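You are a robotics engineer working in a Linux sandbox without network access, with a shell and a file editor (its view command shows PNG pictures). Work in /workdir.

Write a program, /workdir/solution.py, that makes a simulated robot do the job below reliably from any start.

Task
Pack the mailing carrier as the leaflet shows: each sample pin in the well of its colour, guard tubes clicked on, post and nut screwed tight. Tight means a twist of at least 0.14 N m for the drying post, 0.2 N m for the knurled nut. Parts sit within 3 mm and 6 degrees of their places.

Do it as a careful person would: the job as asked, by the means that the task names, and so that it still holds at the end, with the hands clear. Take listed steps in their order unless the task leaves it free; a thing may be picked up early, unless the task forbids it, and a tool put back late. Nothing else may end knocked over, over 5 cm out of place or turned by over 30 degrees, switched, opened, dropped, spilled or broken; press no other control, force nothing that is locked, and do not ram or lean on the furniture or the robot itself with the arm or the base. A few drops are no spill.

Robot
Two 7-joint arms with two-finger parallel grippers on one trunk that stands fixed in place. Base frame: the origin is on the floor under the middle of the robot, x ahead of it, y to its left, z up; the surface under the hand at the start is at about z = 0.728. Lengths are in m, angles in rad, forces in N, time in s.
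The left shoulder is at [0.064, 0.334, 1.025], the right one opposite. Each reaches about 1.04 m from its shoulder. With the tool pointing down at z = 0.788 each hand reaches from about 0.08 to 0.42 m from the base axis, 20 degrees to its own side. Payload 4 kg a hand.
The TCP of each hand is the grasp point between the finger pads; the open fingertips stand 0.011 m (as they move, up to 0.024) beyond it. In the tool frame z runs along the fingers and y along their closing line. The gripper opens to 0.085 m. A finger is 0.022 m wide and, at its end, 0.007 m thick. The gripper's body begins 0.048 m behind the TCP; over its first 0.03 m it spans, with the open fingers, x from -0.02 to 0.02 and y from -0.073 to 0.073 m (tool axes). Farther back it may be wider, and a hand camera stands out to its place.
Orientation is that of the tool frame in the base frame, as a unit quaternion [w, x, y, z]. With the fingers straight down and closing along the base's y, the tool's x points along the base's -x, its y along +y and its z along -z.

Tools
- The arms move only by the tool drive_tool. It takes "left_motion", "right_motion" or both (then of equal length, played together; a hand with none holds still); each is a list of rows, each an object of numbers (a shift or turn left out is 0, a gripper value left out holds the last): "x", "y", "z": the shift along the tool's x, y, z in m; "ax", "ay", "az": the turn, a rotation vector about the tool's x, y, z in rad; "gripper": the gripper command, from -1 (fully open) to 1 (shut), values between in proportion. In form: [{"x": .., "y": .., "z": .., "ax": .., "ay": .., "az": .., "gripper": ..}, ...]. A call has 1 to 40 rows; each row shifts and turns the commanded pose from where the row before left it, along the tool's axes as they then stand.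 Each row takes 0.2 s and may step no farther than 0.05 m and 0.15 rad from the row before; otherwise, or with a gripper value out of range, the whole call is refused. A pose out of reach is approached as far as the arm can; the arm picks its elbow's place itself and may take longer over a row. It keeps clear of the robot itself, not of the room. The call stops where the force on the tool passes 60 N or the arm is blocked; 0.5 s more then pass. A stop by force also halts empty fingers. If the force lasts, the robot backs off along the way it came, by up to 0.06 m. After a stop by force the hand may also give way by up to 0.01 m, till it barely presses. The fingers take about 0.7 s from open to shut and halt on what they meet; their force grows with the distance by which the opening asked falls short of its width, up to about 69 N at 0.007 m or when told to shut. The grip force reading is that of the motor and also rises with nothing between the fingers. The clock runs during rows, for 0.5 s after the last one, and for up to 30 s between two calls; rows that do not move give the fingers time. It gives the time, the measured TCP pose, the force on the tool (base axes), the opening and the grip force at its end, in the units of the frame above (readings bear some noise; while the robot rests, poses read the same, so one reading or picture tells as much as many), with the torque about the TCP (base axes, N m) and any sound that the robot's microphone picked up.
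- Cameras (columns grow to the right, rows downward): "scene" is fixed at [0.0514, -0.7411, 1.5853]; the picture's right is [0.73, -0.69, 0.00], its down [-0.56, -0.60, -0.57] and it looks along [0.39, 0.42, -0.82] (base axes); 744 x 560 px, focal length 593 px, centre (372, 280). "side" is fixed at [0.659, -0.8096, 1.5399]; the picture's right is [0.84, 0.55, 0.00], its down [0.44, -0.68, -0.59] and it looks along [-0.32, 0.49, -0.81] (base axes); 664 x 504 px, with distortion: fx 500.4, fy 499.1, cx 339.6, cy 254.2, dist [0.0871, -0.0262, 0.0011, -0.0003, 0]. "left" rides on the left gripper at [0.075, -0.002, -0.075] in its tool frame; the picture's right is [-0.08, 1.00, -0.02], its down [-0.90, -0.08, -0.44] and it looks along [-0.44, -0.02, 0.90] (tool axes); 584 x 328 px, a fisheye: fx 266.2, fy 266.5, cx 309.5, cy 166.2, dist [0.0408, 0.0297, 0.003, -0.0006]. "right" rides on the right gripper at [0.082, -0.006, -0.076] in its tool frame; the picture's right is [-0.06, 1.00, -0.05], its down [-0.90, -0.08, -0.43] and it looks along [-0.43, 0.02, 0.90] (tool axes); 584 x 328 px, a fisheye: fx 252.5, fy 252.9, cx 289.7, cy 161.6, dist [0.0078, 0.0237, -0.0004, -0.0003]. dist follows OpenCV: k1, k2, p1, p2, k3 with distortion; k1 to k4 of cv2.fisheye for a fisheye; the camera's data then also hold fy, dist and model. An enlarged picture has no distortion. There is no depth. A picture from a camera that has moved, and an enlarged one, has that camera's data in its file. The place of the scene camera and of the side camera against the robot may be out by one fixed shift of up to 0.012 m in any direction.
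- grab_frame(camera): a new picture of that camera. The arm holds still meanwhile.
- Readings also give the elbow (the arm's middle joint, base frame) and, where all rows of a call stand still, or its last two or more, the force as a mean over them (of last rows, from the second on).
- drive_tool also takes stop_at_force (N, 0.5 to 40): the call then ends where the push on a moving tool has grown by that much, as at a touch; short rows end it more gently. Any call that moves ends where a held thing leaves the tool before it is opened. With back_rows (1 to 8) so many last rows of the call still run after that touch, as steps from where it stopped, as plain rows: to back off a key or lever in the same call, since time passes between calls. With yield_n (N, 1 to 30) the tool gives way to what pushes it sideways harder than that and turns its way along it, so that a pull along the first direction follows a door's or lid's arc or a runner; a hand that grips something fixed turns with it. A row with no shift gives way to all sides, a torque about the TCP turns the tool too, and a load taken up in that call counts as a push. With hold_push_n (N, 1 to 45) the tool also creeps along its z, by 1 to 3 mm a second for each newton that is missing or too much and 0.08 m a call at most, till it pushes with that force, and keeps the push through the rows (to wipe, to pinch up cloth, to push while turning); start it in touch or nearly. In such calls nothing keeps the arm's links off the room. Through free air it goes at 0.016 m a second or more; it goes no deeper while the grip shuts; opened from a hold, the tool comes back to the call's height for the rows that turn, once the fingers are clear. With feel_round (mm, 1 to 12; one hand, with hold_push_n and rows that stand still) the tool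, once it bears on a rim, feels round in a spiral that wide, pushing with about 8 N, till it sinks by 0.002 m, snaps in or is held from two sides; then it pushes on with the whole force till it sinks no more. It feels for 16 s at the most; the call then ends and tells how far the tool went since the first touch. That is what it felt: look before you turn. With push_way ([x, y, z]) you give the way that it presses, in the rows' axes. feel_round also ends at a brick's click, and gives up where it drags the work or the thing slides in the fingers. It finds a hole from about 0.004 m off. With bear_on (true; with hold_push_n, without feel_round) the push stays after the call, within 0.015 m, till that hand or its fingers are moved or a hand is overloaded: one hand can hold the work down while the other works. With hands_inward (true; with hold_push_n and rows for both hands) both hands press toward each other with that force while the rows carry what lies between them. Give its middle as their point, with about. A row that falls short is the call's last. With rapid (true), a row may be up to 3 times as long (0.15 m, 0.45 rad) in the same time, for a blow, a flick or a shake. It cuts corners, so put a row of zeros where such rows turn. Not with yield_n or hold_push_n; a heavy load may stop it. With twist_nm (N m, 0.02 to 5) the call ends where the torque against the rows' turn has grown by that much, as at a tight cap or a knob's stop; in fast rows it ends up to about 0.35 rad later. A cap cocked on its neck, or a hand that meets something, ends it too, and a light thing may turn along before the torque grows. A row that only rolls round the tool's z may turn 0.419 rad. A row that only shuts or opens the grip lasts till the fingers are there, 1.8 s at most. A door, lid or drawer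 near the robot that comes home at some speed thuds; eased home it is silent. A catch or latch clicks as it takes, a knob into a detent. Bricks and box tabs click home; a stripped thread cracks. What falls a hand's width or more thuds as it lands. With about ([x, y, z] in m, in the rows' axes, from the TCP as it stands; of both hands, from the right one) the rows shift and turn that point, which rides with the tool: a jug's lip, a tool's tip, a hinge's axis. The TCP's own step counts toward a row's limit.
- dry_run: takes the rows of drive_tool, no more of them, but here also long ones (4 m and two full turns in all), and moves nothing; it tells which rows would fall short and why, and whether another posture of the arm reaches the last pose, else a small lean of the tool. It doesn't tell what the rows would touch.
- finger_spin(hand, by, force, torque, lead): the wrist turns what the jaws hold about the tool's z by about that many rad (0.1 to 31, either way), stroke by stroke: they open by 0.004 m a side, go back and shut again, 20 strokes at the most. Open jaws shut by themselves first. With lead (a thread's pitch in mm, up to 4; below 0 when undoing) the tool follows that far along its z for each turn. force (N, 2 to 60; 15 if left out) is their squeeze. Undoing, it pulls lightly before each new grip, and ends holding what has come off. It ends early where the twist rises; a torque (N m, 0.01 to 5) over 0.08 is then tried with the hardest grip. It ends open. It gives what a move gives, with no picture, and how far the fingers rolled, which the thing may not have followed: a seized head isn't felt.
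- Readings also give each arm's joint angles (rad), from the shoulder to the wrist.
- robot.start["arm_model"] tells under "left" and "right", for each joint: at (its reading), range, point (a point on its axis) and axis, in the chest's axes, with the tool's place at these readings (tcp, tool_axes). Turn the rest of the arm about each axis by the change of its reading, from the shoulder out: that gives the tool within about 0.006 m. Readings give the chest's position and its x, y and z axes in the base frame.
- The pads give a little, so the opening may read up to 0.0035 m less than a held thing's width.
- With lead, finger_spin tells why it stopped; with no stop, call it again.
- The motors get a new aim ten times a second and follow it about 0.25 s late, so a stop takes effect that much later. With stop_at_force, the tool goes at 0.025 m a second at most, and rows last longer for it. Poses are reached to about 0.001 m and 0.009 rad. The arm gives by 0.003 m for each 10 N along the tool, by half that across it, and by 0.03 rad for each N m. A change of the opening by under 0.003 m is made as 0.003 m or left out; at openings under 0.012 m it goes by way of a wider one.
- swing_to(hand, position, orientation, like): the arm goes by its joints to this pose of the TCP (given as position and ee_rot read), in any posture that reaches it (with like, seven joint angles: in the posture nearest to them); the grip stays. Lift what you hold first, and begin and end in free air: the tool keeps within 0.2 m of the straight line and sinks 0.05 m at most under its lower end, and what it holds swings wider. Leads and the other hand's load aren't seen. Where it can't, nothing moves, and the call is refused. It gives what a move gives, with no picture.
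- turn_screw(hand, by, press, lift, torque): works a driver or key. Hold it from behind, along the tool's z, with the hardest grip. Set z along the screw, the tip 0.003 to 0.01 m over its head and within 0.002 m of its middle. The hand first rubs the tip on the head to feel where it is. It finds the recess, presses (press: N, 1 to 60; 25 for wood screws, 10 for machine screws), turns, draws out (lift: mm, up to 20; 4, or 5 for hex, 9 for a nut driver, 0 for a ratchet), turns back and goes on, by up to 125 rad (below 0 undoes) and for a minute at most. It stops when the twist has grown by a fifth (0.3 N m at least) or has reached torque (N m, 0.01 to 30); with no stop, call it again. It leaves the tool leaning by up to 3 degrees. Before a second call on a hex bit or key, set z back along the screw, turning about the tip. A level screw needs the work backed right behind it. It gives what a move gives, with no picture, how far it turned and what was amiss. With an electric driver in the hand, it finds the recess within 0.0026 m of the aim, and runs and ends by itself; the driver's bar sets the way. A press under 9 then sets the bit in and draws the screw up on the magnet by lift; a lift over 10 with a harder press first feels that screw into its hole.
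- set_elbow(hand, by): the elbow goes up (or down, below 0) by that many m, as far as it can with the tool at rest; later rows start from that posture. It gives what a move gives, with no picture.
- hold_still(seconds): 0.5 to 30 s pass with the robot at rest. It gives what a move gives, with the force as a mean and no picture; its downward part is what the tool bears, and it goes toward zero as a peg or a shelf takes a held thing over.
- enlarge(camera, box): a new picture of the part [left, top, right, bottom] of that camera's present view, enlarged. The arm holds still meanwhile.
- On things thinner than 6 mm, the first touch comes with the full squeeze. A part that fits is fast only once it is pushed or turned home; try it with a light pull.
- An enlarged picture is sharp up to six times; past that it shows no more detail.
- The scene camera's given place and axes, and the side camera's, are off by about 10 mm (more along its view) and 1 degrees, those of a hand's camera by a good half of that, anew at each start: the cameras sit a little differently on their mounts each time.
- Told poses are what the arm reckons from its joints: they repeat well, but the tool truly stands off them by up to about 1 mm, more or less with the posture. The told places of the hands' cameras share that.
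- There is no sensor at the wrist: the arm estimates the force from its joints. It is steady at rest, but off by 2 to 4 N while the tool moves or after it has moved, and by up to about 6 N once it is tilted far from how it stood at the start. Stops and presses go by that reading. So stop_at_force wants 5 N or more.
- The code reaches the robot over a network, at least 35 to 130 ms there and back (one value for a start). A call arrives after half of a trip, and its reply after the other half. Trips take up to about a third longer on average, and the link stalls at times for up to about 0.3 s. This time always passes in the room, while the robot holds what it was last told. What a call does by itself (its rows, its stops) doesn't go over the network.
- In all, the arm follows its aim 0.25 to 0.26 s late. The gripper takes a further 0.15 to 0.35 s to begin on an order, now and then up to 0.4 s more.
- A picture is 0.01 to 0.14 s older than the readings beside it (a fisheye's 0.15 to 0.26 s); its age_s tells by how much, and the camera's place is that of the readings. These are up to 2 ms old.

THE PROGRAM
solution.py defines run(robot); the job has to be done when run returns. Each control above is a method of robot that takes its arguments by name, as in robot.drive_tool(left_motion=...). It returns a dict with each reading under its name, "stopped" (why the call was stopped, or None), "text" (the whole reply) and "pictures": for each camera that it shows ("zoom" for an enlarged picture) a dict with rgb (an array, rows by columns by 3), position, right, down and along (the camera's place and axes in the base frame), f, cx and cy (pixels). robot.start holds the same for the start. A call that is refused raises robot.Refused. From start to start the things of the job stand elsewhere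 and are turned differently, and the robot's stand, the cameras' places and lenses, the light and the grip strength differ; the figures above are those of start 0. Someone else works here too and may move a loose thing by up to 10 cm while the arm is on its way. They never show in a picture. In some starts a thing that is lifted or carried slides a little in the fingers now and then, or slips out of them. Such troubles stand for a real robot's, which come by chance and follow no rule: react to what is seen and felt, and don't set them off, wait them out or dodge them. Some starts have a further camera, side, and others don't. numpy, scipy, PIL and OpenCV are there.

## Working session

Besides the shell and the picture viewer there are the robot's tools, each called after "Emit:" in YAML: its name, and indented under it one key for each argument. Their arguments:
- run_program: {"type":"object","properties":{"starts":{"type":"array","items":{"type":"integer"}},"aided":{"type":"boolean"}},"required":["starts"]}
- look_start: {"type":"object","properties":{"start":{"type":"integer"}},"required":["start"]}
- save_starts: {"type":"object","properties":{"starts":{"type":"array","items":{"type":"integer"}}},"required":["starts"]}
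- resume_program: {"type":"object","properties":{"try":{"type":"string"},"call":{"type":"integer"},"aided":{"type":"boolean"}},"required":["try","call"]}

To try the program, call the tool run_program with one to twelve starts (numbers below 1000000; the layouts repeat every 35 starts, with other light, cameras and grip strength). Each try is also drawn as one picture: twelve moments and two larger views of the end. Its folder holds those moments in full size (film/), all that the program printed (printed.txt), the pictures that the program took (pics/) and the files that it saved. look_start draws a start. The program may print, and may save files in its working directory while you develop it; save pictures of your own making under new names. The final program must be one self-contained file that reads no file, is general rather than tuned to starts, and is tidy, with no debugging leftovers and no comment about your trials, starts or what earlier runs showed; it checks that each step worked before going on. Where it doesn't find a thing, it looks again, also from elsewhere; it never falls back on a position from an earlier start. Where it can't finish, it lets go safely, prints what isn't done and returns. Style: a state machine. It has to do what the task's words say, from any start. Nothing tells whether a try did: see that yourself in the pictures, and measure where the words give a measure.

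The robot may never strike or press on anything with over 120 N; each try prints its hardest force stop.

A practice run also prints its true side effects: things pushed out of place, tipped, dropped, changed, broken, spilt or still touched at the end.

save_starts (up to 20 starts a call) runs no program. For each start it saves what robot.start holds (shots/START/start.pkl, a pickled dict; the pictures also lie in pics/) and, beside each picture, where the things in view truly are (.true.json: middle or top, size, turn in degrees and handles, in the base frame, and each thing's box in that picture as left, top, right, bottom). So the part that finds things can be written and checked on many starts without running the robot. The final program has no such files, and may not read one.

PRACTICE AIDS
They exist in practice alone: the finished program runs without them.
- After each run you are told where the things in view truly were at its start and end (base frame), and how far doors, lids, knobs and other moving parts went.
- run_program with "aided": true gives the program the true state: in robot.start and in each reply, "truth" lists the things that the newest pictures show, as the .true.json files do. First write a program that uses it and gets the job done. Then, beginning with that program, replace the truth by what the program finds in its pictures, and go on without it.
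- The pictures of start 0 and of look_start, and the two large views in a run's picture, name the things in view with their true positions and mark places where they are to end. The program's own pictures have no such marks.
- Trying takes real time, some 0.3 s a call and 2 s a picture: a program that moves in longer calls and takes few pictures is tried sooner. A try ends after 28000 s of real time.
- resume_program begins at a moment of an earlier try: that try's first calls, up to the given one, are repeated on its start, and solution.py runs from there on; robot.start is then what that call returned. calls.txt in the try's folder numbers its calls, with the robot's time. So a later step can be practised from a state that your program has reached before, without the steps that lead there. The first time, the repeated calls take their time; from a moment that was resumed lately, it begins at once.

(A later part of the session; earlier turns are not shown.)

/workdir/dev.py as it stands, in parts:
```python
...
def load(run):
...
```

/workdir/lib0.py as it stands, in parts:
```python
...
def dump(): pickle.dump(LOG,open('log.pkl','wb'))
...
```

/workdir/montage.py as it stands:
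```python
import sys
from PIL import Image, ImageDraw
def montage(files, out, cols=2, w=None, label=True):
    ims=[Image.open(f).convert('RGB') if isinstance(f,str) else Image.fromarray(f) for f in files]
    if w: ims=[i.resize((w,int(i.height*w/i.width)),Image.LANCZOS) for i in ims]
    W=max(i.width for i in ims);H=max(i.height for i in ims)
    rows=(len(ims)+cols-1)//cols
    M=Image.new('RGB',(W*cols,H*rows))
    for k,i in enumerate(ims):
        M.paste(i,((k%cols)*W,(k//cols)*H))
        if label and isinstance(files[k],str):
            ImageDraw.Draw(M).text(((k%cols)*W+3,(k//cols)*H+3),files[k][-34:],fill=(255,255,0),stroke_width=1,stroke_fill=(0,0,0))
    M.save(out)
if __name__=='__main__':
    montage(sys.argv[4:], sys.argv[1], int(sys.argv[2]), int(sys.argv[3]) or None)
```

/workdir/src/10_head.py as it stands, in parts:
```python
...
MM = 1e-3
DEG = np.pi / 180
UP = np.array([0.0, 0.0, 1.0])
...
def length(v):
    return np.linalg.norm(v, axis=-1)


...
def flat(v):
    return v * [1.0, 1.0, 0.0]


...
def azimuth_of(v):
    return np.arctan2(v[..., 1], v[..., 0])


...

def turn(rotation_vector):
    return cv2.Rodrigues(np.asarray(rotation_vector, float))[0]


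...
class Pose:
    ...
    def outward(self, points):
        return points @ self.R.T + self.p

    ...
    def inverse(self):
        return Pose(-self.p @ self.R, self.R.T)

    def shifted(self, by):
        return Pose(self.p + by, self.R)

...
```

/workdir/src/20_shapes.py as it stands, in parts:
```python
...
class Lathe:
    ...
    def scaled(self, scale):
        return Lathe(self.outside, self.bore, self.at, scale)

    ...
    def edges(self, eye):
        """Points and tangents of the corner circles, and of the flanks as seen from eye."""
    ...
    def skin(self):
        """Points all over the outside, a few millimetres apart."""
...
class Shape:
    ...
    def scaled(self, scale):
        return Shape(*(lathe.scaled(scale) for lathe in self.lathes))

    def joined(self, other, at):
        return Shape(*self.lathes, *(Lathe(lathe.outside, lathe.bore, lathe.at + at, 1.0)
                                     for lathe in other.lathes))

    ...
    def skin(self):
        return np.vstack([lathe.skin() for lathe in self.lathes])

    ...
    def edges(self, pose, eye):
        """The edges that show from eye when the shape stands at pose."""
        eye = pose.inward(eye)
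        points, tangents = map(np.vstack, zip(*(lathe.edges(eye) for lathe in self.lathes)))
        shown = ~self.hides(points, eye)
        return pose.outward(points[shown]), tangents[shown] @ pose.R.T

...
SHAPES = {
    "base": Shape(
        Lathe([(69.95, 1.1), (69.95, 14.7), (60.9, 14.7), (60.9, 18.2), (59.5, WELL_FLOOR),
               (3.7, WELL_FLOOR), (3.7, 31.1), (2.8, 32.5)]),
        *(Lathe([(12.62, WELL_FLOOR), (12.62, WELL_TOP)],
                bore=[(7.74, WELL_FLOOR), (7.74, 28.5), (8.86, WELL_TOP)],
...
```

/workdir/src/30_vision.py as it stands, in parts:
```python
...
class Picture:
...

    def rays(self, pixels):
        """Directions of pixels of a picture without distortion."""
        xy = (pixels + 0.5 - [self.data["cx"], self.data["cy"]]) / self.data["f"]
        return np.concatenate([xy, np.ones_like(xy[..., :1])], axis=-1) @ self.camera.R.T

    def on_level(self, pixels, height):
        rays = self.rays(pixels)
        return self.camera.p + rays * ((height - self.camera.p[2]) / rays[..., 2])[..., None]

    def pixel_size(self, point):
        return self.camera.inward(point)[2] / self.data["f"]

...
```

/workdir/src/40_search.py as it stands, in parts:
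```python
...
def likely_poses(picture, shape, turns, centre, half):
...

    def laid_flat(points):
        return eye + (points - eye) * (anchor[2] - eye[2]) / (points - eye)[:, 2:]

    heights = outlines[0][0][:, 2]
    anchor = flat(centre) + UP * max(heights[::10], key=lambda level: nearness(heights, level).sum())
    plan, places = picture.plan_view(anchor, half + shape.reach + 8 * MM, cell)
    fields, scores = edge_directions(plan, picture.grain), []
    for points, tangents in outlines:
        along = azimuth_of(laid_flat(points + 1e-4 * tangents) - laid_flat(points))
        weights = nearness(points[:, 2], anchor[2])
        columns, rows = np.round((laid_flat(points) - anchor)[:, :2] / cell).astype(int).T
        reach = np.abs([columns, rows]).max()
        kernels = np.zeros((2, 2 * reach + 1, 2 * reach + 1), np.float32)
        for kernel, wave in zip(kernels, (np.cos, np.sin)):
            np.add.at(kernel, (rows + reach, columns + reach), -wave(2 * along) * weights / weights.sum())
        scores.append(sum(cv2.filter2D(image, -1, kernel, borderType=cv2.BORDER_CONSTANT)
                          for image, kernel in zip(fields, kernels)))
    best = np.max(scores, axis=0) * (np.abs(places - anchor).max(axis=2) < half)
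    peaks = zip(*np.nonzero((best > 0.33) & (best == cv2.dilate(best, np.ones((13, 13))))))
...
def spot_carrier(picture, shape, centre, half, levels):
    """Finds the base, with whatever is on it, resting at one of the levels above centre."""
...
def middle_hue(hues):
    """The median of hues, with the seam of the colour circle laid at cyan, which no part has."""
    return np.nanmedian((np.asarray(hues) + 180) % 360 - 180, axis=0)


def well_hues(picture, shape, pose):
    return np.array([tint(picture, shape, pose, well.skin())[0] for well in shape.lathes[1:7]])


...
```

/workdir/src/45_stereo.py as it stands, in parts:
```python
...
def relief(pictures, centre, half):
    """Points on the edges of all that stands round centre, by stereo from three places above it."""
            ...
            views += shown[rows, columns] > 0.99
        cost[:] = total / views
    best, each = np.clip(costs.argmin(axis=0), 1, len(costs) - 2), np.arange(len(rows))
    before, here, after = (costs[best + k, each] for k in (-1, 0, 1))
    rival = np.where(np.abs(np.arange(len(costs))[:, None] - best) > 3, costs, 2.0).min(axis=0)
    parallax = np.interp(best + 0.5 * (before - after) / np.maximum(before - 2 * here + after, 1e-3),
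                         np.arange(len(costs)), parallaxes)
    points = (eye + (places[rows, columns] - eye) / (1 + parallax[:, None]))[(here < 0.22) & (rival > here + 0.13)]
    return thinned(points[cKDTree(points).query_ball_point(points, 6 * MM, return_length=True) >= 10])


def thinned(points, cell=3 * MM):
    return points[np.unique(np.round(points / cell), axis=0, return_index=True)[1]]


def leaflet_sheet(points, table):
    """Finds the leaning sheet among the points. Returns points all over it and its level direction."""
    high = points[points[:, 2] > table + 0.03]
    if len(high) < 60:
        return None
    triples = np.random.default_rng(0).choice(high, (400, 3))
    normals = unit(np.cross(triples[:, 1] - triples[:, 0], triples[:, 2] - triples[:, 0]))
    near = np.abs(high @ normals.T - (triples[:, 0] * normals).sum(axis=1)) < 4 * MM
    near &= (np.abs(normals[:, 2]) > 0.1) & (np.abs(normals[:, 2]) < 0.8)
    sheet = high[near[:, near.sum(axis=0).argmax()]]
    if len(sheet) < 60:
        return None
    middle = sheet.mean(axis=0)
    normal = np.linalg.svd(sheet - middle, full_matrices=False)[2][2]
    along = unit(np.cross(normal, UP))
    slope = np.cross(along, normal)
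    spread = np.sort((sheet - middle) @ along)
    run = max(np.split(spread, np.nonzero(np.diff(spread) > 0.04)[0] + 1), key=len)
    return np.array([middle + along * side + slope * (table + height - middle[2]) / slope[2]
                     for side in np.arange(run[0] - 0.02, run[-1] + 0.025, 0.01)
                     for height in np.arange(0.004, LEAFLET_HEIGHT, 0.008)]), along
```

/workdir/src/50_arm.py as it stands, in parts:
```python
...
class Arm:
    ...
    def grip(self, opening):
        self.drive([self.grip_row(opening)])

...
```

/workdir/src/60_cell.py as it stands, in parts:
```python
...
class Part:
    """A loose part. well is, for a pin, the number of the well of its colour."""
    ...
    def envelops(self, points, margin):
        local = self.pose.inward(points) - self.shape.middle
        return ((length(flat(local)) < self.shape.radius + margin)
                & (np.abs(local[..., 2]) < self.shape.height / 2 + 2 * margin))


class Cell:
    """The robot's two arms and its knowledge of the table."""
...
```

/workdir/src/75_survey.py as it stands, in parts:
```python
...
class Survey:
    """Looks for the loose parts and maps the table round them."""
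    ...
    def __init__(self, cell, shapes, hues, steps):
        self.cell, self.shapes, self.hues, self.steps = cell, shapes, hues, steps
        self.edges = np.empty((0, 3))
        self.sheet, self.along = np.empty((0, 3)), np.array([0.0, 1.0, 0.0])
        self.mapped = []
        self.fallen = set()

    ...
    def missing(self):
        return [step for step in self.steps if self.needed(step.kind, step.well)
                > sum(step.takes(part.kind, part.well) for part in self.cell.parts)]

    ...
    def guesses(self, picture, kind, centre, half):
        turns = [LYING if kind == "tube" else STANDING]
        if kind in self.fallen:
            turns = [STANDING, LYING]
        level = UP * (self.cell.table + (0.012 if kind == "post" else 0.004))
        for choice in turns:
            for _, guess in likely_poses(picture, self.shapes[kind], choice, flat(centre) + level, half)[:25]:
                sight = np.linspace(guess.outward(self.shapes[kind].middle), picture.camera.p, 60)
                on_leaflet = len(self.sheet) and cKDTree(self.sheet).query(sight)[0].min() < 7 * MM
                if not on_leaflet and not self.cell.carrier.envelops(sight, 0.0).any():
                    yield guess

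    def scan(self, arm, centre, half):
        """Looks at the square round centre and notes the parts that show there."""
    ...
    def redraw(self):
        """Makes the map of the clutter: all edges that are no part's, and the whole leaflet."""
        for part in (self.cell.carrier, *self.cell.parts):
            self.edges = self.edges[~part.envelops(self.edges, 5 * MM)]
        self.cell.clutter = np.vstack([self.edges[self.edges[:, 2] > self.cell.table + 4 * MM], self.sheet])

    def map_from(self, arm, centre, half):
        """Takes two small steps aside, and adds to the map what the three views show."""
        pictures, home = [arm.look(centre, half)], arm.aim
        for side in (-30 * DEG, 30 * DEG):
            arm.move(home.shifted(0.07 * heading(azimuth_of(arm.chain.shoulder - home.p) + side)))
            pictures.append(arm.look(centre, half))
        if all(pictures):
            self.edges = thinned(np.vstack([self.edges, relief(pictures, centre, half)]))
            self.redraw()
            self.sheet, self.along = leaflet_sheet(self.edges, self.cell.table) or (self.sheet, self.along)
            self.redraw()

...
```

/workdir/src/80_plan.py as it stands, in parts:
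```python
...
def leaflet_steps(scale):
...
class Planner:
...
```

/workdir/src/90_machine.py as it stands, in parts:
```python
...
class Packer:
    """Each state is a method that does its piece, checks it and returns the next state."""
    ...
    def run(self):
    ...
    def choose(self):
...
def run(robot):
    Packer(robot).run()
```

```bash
        return self.arm.tool.turned(turn_onto(held.axis, UP), held.p).shifted(foot - held.p)

    def let_go(self):
        arm = self.arm
        arm.load.pose = arm.tool @ arm.in_hand
        arm.grip(self.plan.grip.opening)
        arm.load = None

    def set_down(self):
        arm, part = self.arm, self.plan.part
        planned = self.plan.goal @ arm.in_hand
        place = min(self.planner.free_places, key=lambda place: length(place - planned.p))
        self.measure_load()
        goal = self.tool_for(place) if planned.axis[2] > 0.7 else arm.tool.shifted(
            UP * (place[2] - part.skin[:, 2].min()))
        arm.move(goal.shifted(UP * 0.005), step=0.008)
        arm.move(goal.shifted(-UP * 0.5 * MM), step=0.0015, stop_at_force=6)
        self.let_go()
        arm.rise(0.05, step=0.012)
        return self.choose

    def insert(self):
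        arm, step, part = self.arm, self.plan.step, self.plan.part
        entry = HANDLING[part.kind].entry * self.planner.mm
        for height in (entry + 0.008, entry + 0.002):
            self.measure_load()
            self.measure_carrier()
            goal = self.tool_for(self.cell.carrier.pose.outward(step.seat))
            arm.move(goal.shifted(UP * (arm.aim.p - goal.p)[2]), goal.shifted(UP * height), step=0.008)
        arm.move(goal.shifted(-UP * 1 * MM), step=0.002 if entry < 0.03 else 0.004, stop_at_force=7)
        self.measure_load()
        self.measure_carrier()
        DEBUG('inserted', part.kind, (self.cell.carrier.pose.inward(part.pose.p) - step.seat) / MM)
        return {"tube": self.click, "post": self.screw, "nut": self.screw}.get(part.kind, self.check)

    def click(self):
        arm, step, part = self.arm, self.plan.step, self.plan.part
        for push in (12, 25, 40):
            arm.drive([{}] * 6, hold_push_n=push, push_way=(-arm.tool.R[2]).tolist())
            heard = "click" in arm.reply["text"]
            self.measure_load()
            self.measure_carrier()
            DEBUG('pushed', push, (self.cell.carrier.pose.inward(part.pose.p) - step.seat) / MM)
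            if heard:
                break
        return self.check

    def screw(self):
        arm, step, part = self.arm, self.plan.step, self.plan.part
        for _ in range(4):
            arm.note(arm.command("finger_spin", hand=arm.side, by=25.0, force=15, lead=1.25, torque=0.06))
            self.measure_carrier()
            DEBUG('spun', azimuth_of(self.cell.carrier.pose.R[:, 0]) / DEG)
            if arm.reply["stopped"]:
                break
        arm.move(arm.aim @ Pose(np.zeros(3), turn(-UP * 0.6)))
        arm.grip(0.0)
        arm.drive([{}] * 5, hold_push_n=20)
        for _ in range(14):
            arm.drive([{"az": 0.03}] * 3 + [{}] * 2, hold_push_n=20)
            if arm.moment[2] > 2.2 * LEAST_TWIST[part.kind]:
                break
        arm.grip(self.plan.grip.opening)
        self.measure_carrier()
        DEBUG('tightened', azimuth_of(self.cell.carrier.pose.R[:, 0]) / DEG)
        arm.in_hand = arm.tool.inverse() @ Pose(self.cell.carrier.pose.outward(step.seat), np.eye(3))
        return self.check

    def check(self):
        arm, step, part, carrier = self.arm, self.plan.step, self.plan.part, self.cell.carrier
        self.let_go()
        arm.rise(0.05, step=0.012)
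        self.measure_carrier()
        seat = Pose(carrier.pose.outward(step.seat), np.eye(3))
        picture = arm.look(seat.outward(part.shape.middle), part.shape.reach + 0.008)
        fit = fit_pose([picture], part.shape, seat, [0.3 * MM, 0.3 * MM, 4 * MM, 0.03, 0.03, 0.01],
                       screens=[(carrier.shape, carrier.pose)])
        DEBUG('checked', part.kind, (fit.pose.p - seat.p) / MM, angle_between(fit.pose.axis, UP) / DEG, fit.support)
        if fit.support < 0.45 or length(fit.pose.p - seat.p) > 2 * MM:
            raise Setback(f"the {part.kind} is not on its seat")
        carrier.shape = carrier.shape.joined(part.shape, step.seat)
        self.cell.parts.remove(part)
        self.steps.remove(step)
        self.setbacks = 0
        return self.choose

    def recover(self):
        if self.survey is None:
            return self.find_base
        if self.plan and self.arm.load:
            return None
        if self.plan:
            self.arm.rise(0.04)
        return self.choose

    def finish(self):
        for arm in self.cell.arms:
            self.cell.park(arm)


def run(robot):
    Packer(robot).run()
EOF
python3 - <<'EOF'
s=open('hooks.py').read()
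s+='''
SPY = None
def DEBUG(*a):
    print('   #', *[np.round(x, 2) if isinstance(x, (float, np.ndarray, np.floating)) else x for x in a], file=SPY.log, flush=True)
FITS = []
_fit_pose = fit_pose
def fit_pose(pictures, shape, guess, play, axes=np.eye(3), **kw):
    f = _fit_pose(pictures, shape, guess, play, axes, **kw)
    st = [x.name for x in traceback.extract_stack()]
    if 'scan' not in st and 'spot_carrier' not in st and pictures[-1] is not None:
        by = [n for n in st if hasattr(Packer, n)][-1]
        d = (f.pose.outward(shape.middle) - guess.outward(shape.middle)) @ axes / MM
        DEBUG('fit', by, 'pic', pictures[-1].n, 'sup', f.support, 'shown', f.shown, 'moved', d, 'deg', angle_between(f.pose.axis, guess.axis) / DEG)
        FITS.append(dict(n=pictures[-1].n, by=by, lathes=[(l.outside, l.bore, l.at) for l in shape.lathes], pose=(f.pose.p, f.pose.R), guess=(guess.p, guess.R), support=f.support))
    return f
_plan = Planner.plan
def _logged_plan(self, part, *a):
    t = time.process_time(); p = _plan(self, part, *a)
    DEBUG('plan', part.kind, part.well, part.middle * 1e3, part.pose.axis, p and (p.grip.arm.side, round(p.grip.tilt / DEG), round(p.grip.opening * 1e3), round(p.grip.cost, 1), round(p.cost, 1), bool(p.step), np.round(p.goal.p, 3).tolist()), 'cpu', time.process_time() - t)
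    return p
Planner.plan = _logged_plan
def run(robot):
    global SPY
    t0 = time.time(); SPY = Spy(robot); P = Packer(SPY)
    try: main(P)
    except Exception: traceback.print_exc()
    c = P.cell
    print('left', [s.kind for s in P.steps])
    finish_dev(SPY, t0, P.survey and dict(scale=P.planner.mm / MM, base=(c.carrier.pose.p, c.carrier.pose.R), table=c.table, fits=FITS, edges=P.survey.edges, sheet=P.survey.sheet,
        hues=list(P.survey.hues.values()), parts=[(p.kind, p.well, p.pose.p, p.pose.R) for p in c.parts], free=P.planner.free_places))
def main(P): P.run()
'''
s=s.replace("'_logged_look', 'wrapper')","'_logged_look', 'wrapper', 'run', 'main', 'settle', 'go', '<module>', '_run_code')")
open('hooks.py','w').write(s)
EOF
cat > exp.py <<'EOF'
_choose = Packer.choose
def choose(self):
    if not hasattr(self, 'cut'):
        self.cut = True
        DEBUG('stock', [(p.kind, p.well, np.round(p.middle * 1e3).tolist()) for p in self.cell.parts], self.survey.hues.values())
        self.steps[:] = [s for i, s in enumerate(self.steps) if i in (0, 1, 6, 7) or i > 11]
        self.cell.clutter = np.vstack([self.cell.clutter])
        for p in self.cell.parts:
            if p.kind == 'pin' and p.well > 1: p.kind = 'other'
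    return _choose(self)
Packer.choose = choose
EOF
cat > build.sh <<'EOF'
#!/bin/bash
# build.sh final | dev | exp
cd /workdir
case $1 in final) cat src/*.py;; dev) cat src/*.py hooks.py;; exp) cat src/*.py hooks.py exp.py;; esac > solution.py
python3 -c "import solution" && (python3 -m pyflakes solution.py 2>/dev/null | head)
EOF
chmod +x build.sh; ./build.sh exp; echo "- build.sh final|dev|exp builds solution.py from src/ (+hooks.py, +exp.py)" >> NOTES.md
```

```text
(no output)
```

```bash
cd /workdir && cat > mkscenes.py <<'EOF'
exec(open('/workdir/dev.py').read())
class R: pass
for s in map(int,sys.argv[1:]):
    pics,extra=load(s); r=R(); r.start=pickle.load(open(f'shots/{s}/start.pkl','rb'))
    cell=Cell(r); sc=extra['scale']; shapes={k:v.scaled(sc) for k,v in SHAPES.items()}
    cell.carrier=Part('base',shapes['base'],Pose(*extra['base'])); cell.table=extra['base'][0][2]
    hues={}
    for arm in cell.arms:
        H=[]
        for p in pics:
            if p.meta['radius']==0.085 and p.meta['side']==arm.side:
                f=spot_carrier(p,shapes['base'],cell.carrier.pose.p,0.04,[-.01,0,.01])
                if f:
                    f=f@Pose(np.zeros(3),turn(UP*np.round(azimuth_of((f.R.T@cell.carrier.pose.R)[:,0])/(60*DEG))*60*DEG)); H.append(well_hues(p,shapes['base'],f))
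        hues[arm]=middle_hue(H)
    sv=Survey(cell,shapes,hues,leaflet_steps(sc))
    W=[p for p in pics if p.meta['radius']==0.24]
    sv.edges=thinned(np.vstack([relief(W[i:i+3],W[i].meta['point'],0.24) for i in range(0,12,3)])); sv.redraw()
    sv.sheet,sv.along=leaflet_sheet(sv.edges,cell.table)
    for p in pics:
        if p.meta['radius']==0.125:
            arm=[a for a in cell.arms if a.side==p.meta['side']][0]; arm.look=lambda *a: p
            sv.scan(arm,p.meta['point'],0.11)
    print(s,[np.sort(h).round().tolist() for h in hues.values()],[(m.kind,m.well) for m in sv.missing()],len(cell.clutter),np.ptp(sv.sheet@sv.along).round(3))
    pickle.dump(dict(scale=sc,base=extra['base'],edges=sv.edges,sheet=sv.sheet,parts=[(p.kind,p.well,p.pose.p,p.pose.R) for p in cell.parts]),open(f'tmp/scene{s}.pkl','wb'))
EOF
cat >> dev.py <<'EOF'
def draw_map(x, size=520):
    B=x['base'][0]; im=np.zeros((size,size,3),np.uint8); k=size*1.0
    uv=lambda p:(int(size*.43-(p[1]-B[1])*k),int(size*.5-(p[0]-B[0])*k))
    for p in x['sheet']: cv2.circle(im,uv(p),0,(120,0,120),-1)
    pts=x['edges']
    for p in pts[np.argsort(pts[:,2])]:
        h=(p[2]-B[2])*1e3
        col=(60,60,60) if h<-8 else (160,160,160) if h<4 else (0,120,255) if h<12.5 else (0,255,255) if h<22 else (0,255,0) if h<50 else (255,255,0) if h<120 else (255,120,0) if h<200 else (255,0,0)
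        cv2.circle(im,uv(p),1,col,-1)
    for kind,well,p,R in x['parts']+[('base',None,*x['base'])]:
        sh=SHAPES.get(kind,SHAPES['pin']).scaled(x['scale'])
        cv2.polylines(im,[cv2.convexHull(np.array([uv(q) for q in Pose(p,R).outward(sh.skin)]))],True,(255,255,255),1)
        cv2.putText(im,kind[0]+('' if well is None else str(well)),uv(p+[0,-.018,0]),0,.4,(255,150,150),1)
    return im
EOF
export OMP_NUM_THREADS=1; python3 mkscenes.py 0 1 2 3 4 5 & python3 mkscenes.py 6 7 8 9 10 11; wait
python3 -c "
exec(open('/workdir/dev.py').read())
montage([draw_map(pickle.load(open(f'tmp/scene{s}.pkl','rb')),450) for s in range(12)],'tmp/m.png',4)"
```

```text
0 [[-135.0, -76.0, 7.0, 24.0, 45.0, 127.0], [-135.0, -74.0, 7.0, 24.0, 45.0, 128.0]] [] 3859 0.44
1 [[-140.0, -79.0, 4.0, 22.0, 44.0, 122.0], [-142.0, -71.0, 5.0, 22.0, 44.0, 116.0]] [] 4408 0.42
2 [[-142.0, -86.0, -2.0, 19.0, 43.0, 122.0], [-141.0, -83.0, -3.0, 17.0, 41.0, 120.0]] [] 3934 0.43
3 [[-140.0, -88.0, 8.0, 27.0, 51.0, 132.0], [-141.0, -92.0, 9.0, 28.0, 54.0, 133.0]] [('tube', None), ('tube', None), ('tube', None), ('tube', None), ('tube', None), ('tube', None)] 4206 0.43
4 [[-135.0, -77.0, 5.0, 22.0, 43.0, 126.0], [-135.0, -89.0, 4.0, 24.0, 45.0, 135.0]] [] 3970 0.35
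5 [[-135.0, -75.0, 2.0, 19.0, 41.0, 120.0], [-137.0, -83.0, 1.0, 20.0, 43.0, 125.0]] [('pin', 3)] 5850 0.47
6 [[-132.0, -83.0, 3.0, 21.0, 41.0, 136.0], [-129.0, -76.0, 3.0, 19.0, 39.0, 130.0]] [] 3021 0.43
7 [[-140.0, -73.0, 8.0, 25.0, 46.0, 121.0], [-139.0, -69.0, 7.0, 24.0, 44.0, 120.0]] [('tube', None), ('tube', None), ('tube', None), ('tube', None), ('tube', None), ('tube', None)] 4791 0.46
8 [[-132.0, -85.0, 5.0, 24.0, 45.0, 138.0], [-133.0, -83.0, 6.0, 25.0, 46.0, 137.0]] [] 3317 0.44
9 [[-136.0, -73.0, 2.0, 20.0, 41.0, 121.0], [-136.0, -78.0, 1.0, 20.0, 41.0, 125.0]] [('tube', None), ('tube', None), ('tube', None), ('tube', None), ('tube', None), ('tube', None)] 4829 0.46
10 [[-139.0, -71.0, 1.0, 20.0, 40.0, 117.0], [-140.0, -75.0, 2.0, 21.0, 42.0, 116.0]] [] 3802 0.27
11 [[-139.0, -73.0, 0.0, 18.0, 38.0, 113.0], [-139.0, -86.0, -2.0, 18.0, 41.0, 122.0]] [] 3569 0.41
```

View /workdir/tmp/m.png

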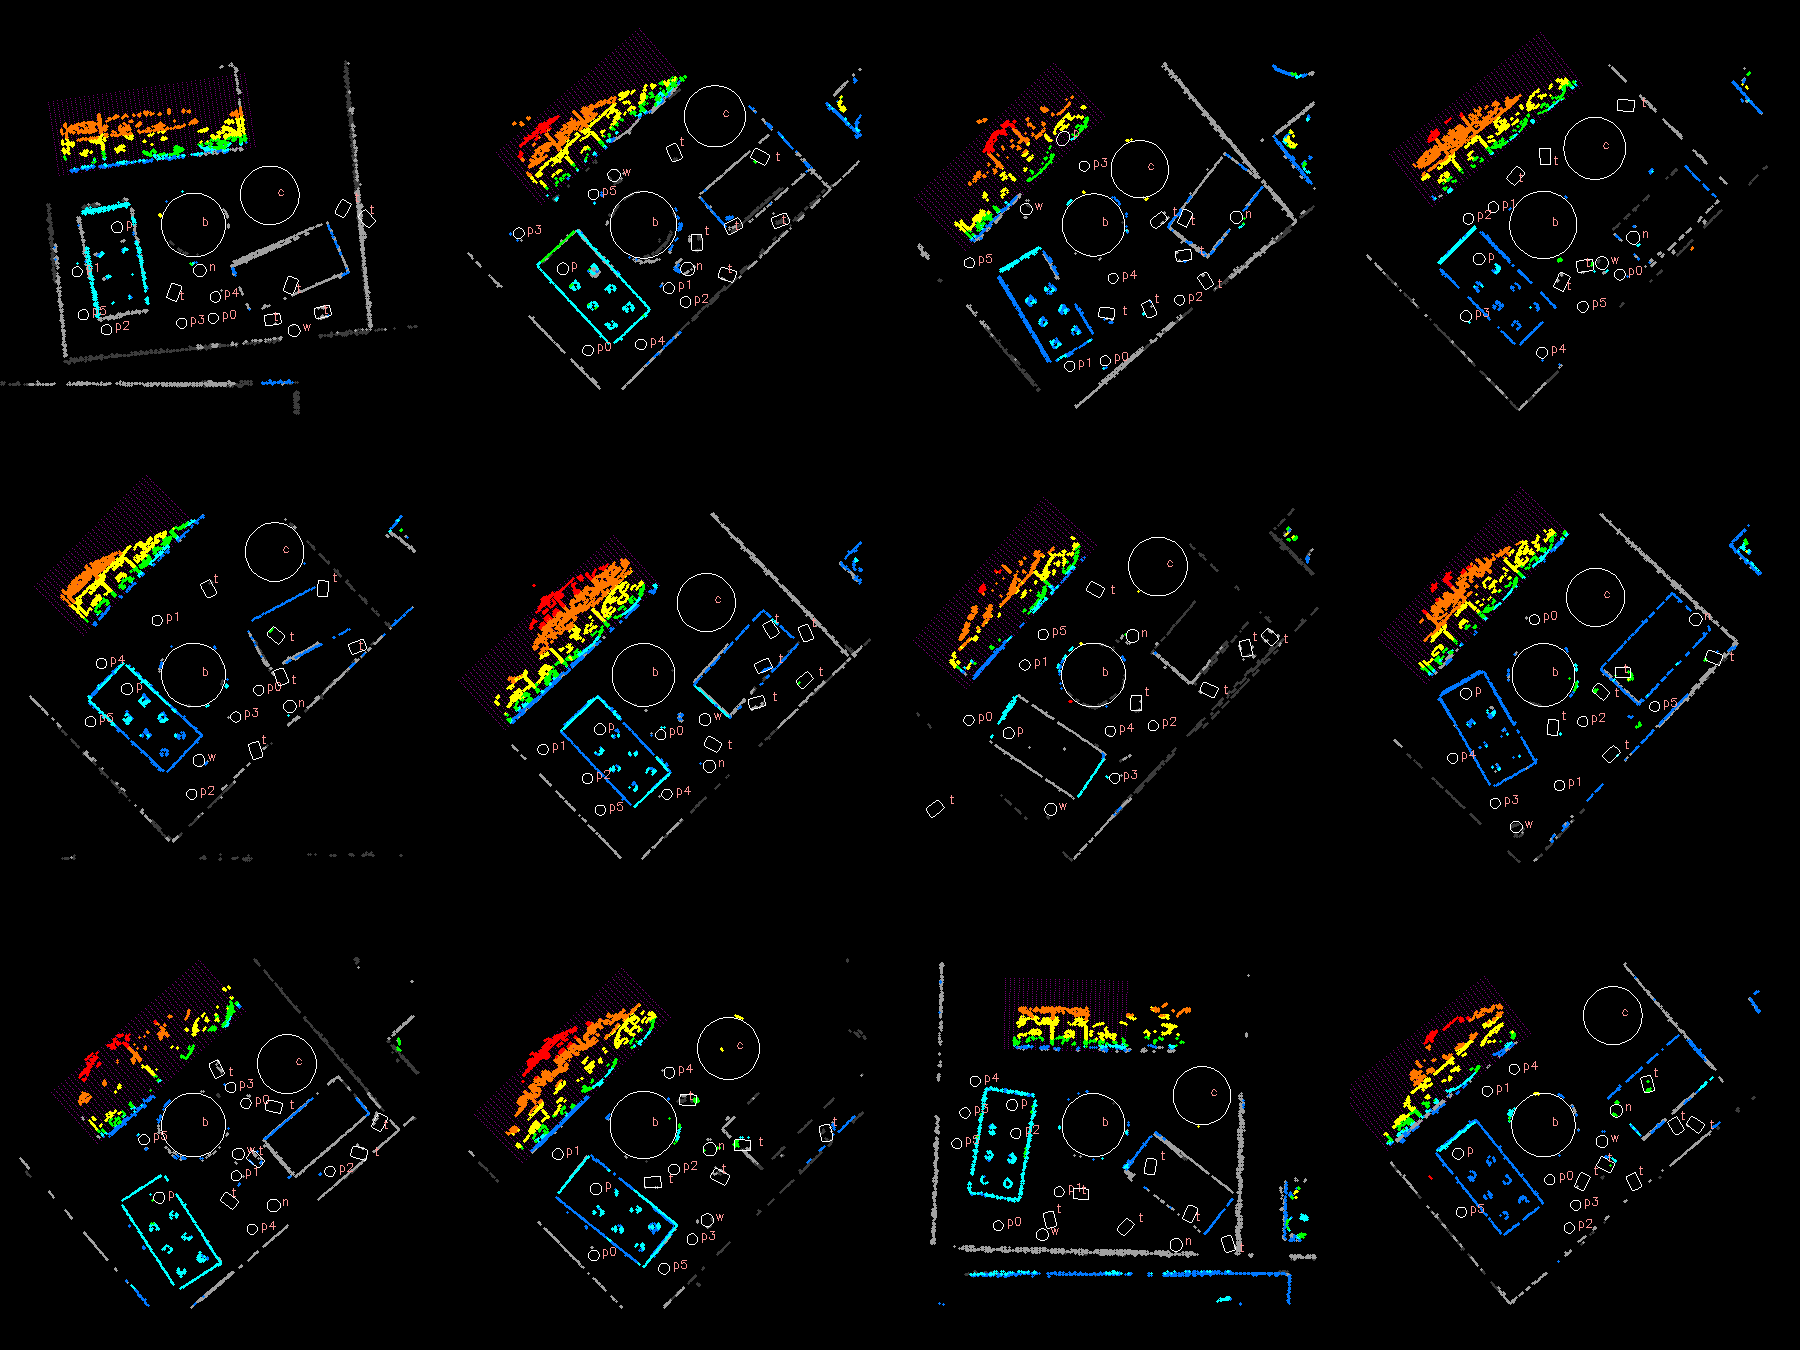

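```bash
cd /workdir && python3 - <<'EOF'
s=open('src/45_stereo.py').read()
a=s.index('    return thinned(points[cKDTree'); b=s.index('def leaflet_sheet')
s=s[:a]+'''    points = points[cKDTree(points).query_ball_point(points, 6 * MM, return_length=True) >= 10]
    points = points[np.unique(np.round(points / (3 * MM)), axis=0, return_index=True)[1]]
    return points[cKDTree(points).query_ball_point(points, 0.025, return_length=True) >= 12]


'''+s[b:]
s=s.replace("np.diff(spread) > 0.04","np.diff(spread) > 0.07").replace("(triples[:, 0] * normals).sum(axis=1)) < 4 * MM","(triples[:, 0] * normals).sum(axis=1)) < 6 * MM")
s=s.replace("run[0] - 0.02, run[-1] + 0.025","run[0] - 0.015, run[-1] + 0.02")
open('src/45_stereo.py','w').write(s)
s=open('src/75_survey.py').read()
s=s.replace("        self.edges = np.empty((0, 3))\n","        self.edges, self.eyes = np.empty((2, 0, 3))\n")
s=s.replace('''            self.edges = self.edges[~part.envelops(self.edges, 5 * MM)]
''','''            levels = np.linspace(part.skin[:, 2].min(), part.skin[:, 2].max(), 9)[:, None, None]
            sights = on_level(self.eyes, self.edges, levels)
            foreign = ~part.envelops(sights, 5 * MM).any(axis=0)
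            self.edges, self.eyes = self.edges[foreign], self.eyes[foreign]
''')
s=s.replace('''            self.edges = thinned(np.vstack([self.edges, relief(pictures, centre, half)]))
''','''            points = relief(pictures, centre, half)
            self.edges = np.vstack([self.edges, points])
            self.eyes = np.vstack([self.eyes, np.broadcast_to(pictures[0].camera.p, points.shape)])
''')
s=s.replace('''                sight = np.linspace(guess.outward(self.shapes[kind].middle), picture.camera.p, 60)
                on_leaflet = len(self.sheet) and cKDTree(self.sheet).query(sight)[0].min() < 7 * MM
''','''                sight = np.linspace(guess.outward(self.shapes[kind].middle), picture.camera.p, 80)
                on_leaflet = sheet.query(sight)[0].min() < 8 * MM
''').replace("        for choice in turns:\n","        sheet = cKDTree(self.sheet)\n        for choice in turns:\n")
open('src/75_survey.py','w').write(s)
s=open('src/10_head.py').read()
s=s.replace('''def turn(rotation_vector)''','''def on_level(eye, points, level):
    """Where the lines from eye through the points cross the level plane of that height."""
    return eye + (points - eye) * (level - eye[..., 2:]) / (points - eye)[..., 2:]


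def turn(rotation_vector)''')
open('src/10_head.py','w').write(s)
s=open('src/40_search.py').read()
s=s.replace('''    def laid_flat(points):
        return eye + (points - eye) * (anchor[2] - eye[2]) / (points - eye)[:, 2:]

''','')
s=s.replace('''        along = azimuth_of(laid_flat(points + 1e-4 * tangents) - laid_flat(points))
''','''        laid = on_level(eye, points, anchor[2])
        along = azimuth_of(on_level(eye, points + 1e-4 * tangents, anchor[2]) - laid)
''').replace("(laid_flat(points) - anchor)","(laid - anchor)")
open('src/40_search.py','w').write(s)
s=open('src/30_vision.py').read()
a=s.index('    def rays'); b=s.index('    def pixel_size'); s=s[:a]+s[b:]
open('src/30_vision.py','w').write(s)
s=open('mkscenes.py').read()
s=s.replace("sv.edges=thinned(np.vstack([relief(W[i:i+3],W[i].meta['point'],0.24) for i in range(0,12,3)])); sv.redraw()","E=[relief(W[i:i+3],W[i].meta['point'],0.24) for i in range(0,12,3)]; sv.edges=np.vstack(E); sv.eyes=np.vstack([e*0+W[3*i].camera.p for i,e in enumerate(E)]); sv.redraw()")
s=s.replace("[np.sort(h).round().tolist() for h in hues.values()],[(m.kind,m.well) for m in sv.missing()]","len(cell.parts)")
open('mkscenes.py','w').write(s)
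EOF
export OMP_NUM_THREADS=1; python3 mkscenes.py 0 1 2 3 4 5 & python3 mkscenes.py 6 7 8 9 10 11; wait
cat > plantest.py <<'EOF'
exec(open('/workdir/dev.py').read())
class R: pass
for s in map(int,sys.argv[1:]):
    x=pickle.load(open(f'tmp/scene{s}.pkl','rb')); r=R(); r.start=pickle.load(open(f'shots/{s}/start.pkl','rb'))
    P=Packer(r); cell=P.cell; sc=x['scale']; shapes={k:v.scaled(sc) for k,v in SHAPES.items()}
    cell.carrier=Part('base',shapes['base'],Pose(*x['base'])); cell.table=x['base'][0][2]
    P.steps=leaflet_steps(sc); P.planner=Planner(cell,sc); P.survey=Survey(cell,shapes,{},P.steps); P.survey.unmapped=lambda p:False
    cell.parts=[Part(k,shapes[k],Pose(p,Rm),w) for k,w,p,Rm in x['parts']]
    for p in cell.parts:
        low=p.skin[:,2].min()-cell.table
        if low<6: p.pose=p.pose.shifted(-UP*low)
    cell.clutter=np.vstack([x['edges'][x['edges'][:,2]>cell.table+.004],x['sheet']])
    out=[]; t0=time.time()
    for it in range(40):
        if not P.steps: break
        nxt=P.choose()
        if nxt==P.search:
            k=P.steps[0].kind; out.append(f'NO-{k}' if any(p.kind==k for p in cell.parts) else '?'); P.steps[:]=[t for t in P.steps if t.kind!=k]; continue
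        p=P.plan; part=p.part
        out.append(f"{part.kind[0]}{p.grip.arm.side[0].upper()}{p.grip.tilt/DEG:.0f}:{p.cost:.0f}")
        foot=part.skin[:,2].min()
        if abs(foot-cell.table)<.003 and all(length(flat(part.middle-q))>.02 for q in P.planner.free_places): P.planner.free_places.append(flat(part.middle)+UP*foot)
        if p.step:
            cell.carrier.shape=cell.carrier.shape.joined(part.shape,p.step.seat); cell.parts.remove(part); P.steps.remove(p.step)
        else: part.pose=p.goal@p.grip.tool.inverse()@part.pose
    print(s,round(time.time()-t0),' '.join(out))
EOF
python3 plantest.py 0 1 2 3 4 5 & python3 plantest.py 6 7 8 9 10 11; wait
```

```text
0 16 3802 0.44
1 16 4258 0.42
2 16 3797 0.42
3 15 4043 0.42
4 16 3882 0.34
5 15 5822 0.46
6 16 2857 0.41
7 15 4602 0.45
8 16 3212 0.44
9 15 4685 0.45
10 16 4175 0.4
11 16 3460 0.41
0 34 pL10:2 pL10:2 pL10:2 pR0:2 pR0:2 pR0:2 tR-29:15 tR0:2 tR45:14 tL10:1 tR55:14 tR-10:2 tL0:21 tL0:21 tL0:21 tL0:21 tL0:21 tL0:21 tL0:21 tL0:21 tL0:21 tL0:21 tL0:21 tL0:21 tL0:21 tL0:21 tL0:21 tL0:21 tL0:21 tL0:21 tL0:21 tL0:21 tL0:21 tL0:21 tL0:21 tL0:21 tL0:21 tL0:21 tL0:21 tL0:21
1 37 pR10:2 pR0:2 pR0:2 pL0:2 pL0:2 pR0:2 tL-35:13 tR0:1 tR55:13 tR0:1 tR-29:13 tR0:1 tR-35:13 tR0:1 tR-35:14 tR0:1 tR15:22 tR0:21 tR0:21 tR0:21 tR0:21 tR0:21 tR0:21 tR0:21 tR0:21 tR0:21 tR0:21 tR0:21 tR0:21 tR0:21 tR0:21 tR0:21 tR0:21 tR0:21 tR0:21 tR0:21 tR0:21 tR0:21 tR0:21 tR0:21
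2 12 pR10:2 pL20:3 pR0:2 pL10:2 pL0:2 pR0:2 tR-35:13 tR10:2 tL-35:13 tL10:2 tL-35:13 tR0:1 tL-35:13 tL0:1 tR-29:13 tR0:1 tR0:21 tR-35:14 tR0:1 pR30:13 pR0:2 cR20:2 wL10:3 nR0:2
3 10 pL0:2 pL0:2 pL0:2 pL0:2 pR0:2 pR0:2 tR-29:13 tL0:1 tR-22:14 tL0:1 tL0:22 tL-29:14 tL0:1 tL15:23 tL-22:15 tL0:1 NO-tube pL0:1 cR20:2 wR10:2 nL0:2
4 8 pR0:1 pL0:2 pR0:1 pL0:2 pR0:2 pR0:2 tL-35:13 tL0:1 tR-29:14 tR0:1 tL-29:13 tR0:1 tR-22:16 tR0:1 tR55:17 tR0:1 tR0:21 tR-29:13 tR0:1 pL0:1 cR20:2 wR0:2 nR0:1
5 11 pL0:2 pR0:2 pR0:2 pL0:2 pR0:2 ? tR-29:13 tR0:1 tR-29:13 tR0:1 tR-29:14 tR0:1 tR-29:13 tL0:1 tR-29:14 tR0:1 tR0:24 tL-35:14 tR0:1 pR0:1 cR10:2 wL10:2 nR0:1
6 15 pL10:2 pL10:2 pL0:2 pL0:2 pR10:2 pL0:2 tL-35:13 tL10:2 tR-29:13 tL10:2 tR55:13 tL0:2 tR0:21 tR-29:13 tL0:1 tL0:22 tR-29:13 tL0:1 tL30:22 tR0:21 tR0:21 tR0:21 tR0:21 tR0:21 tR0:21 tR0:21 tR0:21 tR0:21 tR0:21 tR0:21 tR0:21 tR0:21 tR0:21 tR0:21 tR0:21 tR0:21 tR0:21 tR0:21 tR0:21 tR0:21
7 18 pL10:2 pL0:2 pL0:2 pR0:2 pL0:2 pL0:2 tR-29:13 tL0:1 tR-29:13 tL0:1 tR-29:13 tL0:1 tR-29:13 tL0:1 tR0:22 tL0:21 tL-22:15 tL0:1 ? pL0:1 cR20:2 wL-10:2 nR0:2
8 17 pR0:2 pR10:2 pR10:2 pR0:2 pR0:2 pR0:2 tR-29:13 tR10:2 tL-22:14 tR0:2 tR-35:13 tR0:2 tR0:22 tR45:16 tR0:1 tR0:22 tR55:14 tR0:1 tR15:22 tR0:22 tR0:21 tR0:21 tR0:21 tR0:21 tR0:21 tR0:21 tR0:21 tR0:21 tR0:21 tR0:21 tR0:21 tR0:21 tR0:21 tR0:21 tR0:21 tR0:21 tR0:21 tR0:21 tR0:21 tR0:21
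9 59 pL0:2 pL10:2 pL0:2 pL0:2 pL-20:2 pL-10:2 tR-22:13 tL0:1 tL-29:13 tL0:1 tL-29:15 tL0:1 tL0:22 tR-29:14 tL0:1 tL0:22 tL0:21 tL0:21 tL0:21 tL0:21 tL0:21 tL0:21 tL0:21 tL0:21 tL0:21 tL0:21 tL0:21 tL0:21 tL0:21 tL0:21 tL0:21 tL0:21 tL0:21 tL0:21 tL0:21 tL0:21 tL0:21 tL0:21 tL0:21 tL0:21
10 8 pR0:1 pR0:2 pL0:2 pL0:2 pR10:2 pR0:2 tL-35:14 tR0:1 tL-22:14 tR0:1 tR-29:13 tR0:1 tR-35:13 tR0:1 tL-29:13 tR0:1 tR-22:16 tR0:1 pL0:1 cR0:1 wR0:2 nL0:1
11 7 pL0:2 pL10:2 pL0:2 pL0:2 pL0:2 pR0:2 tR-29:13 tL0:1 tR-29:13 tR0:1 tL-29:13 tL0:1 tR45:13 tR0:1 tR-22:20 tL0:1 tR45:13 tL0:1 pL0:1 cR30:2 wR10:2 nR0:1
```

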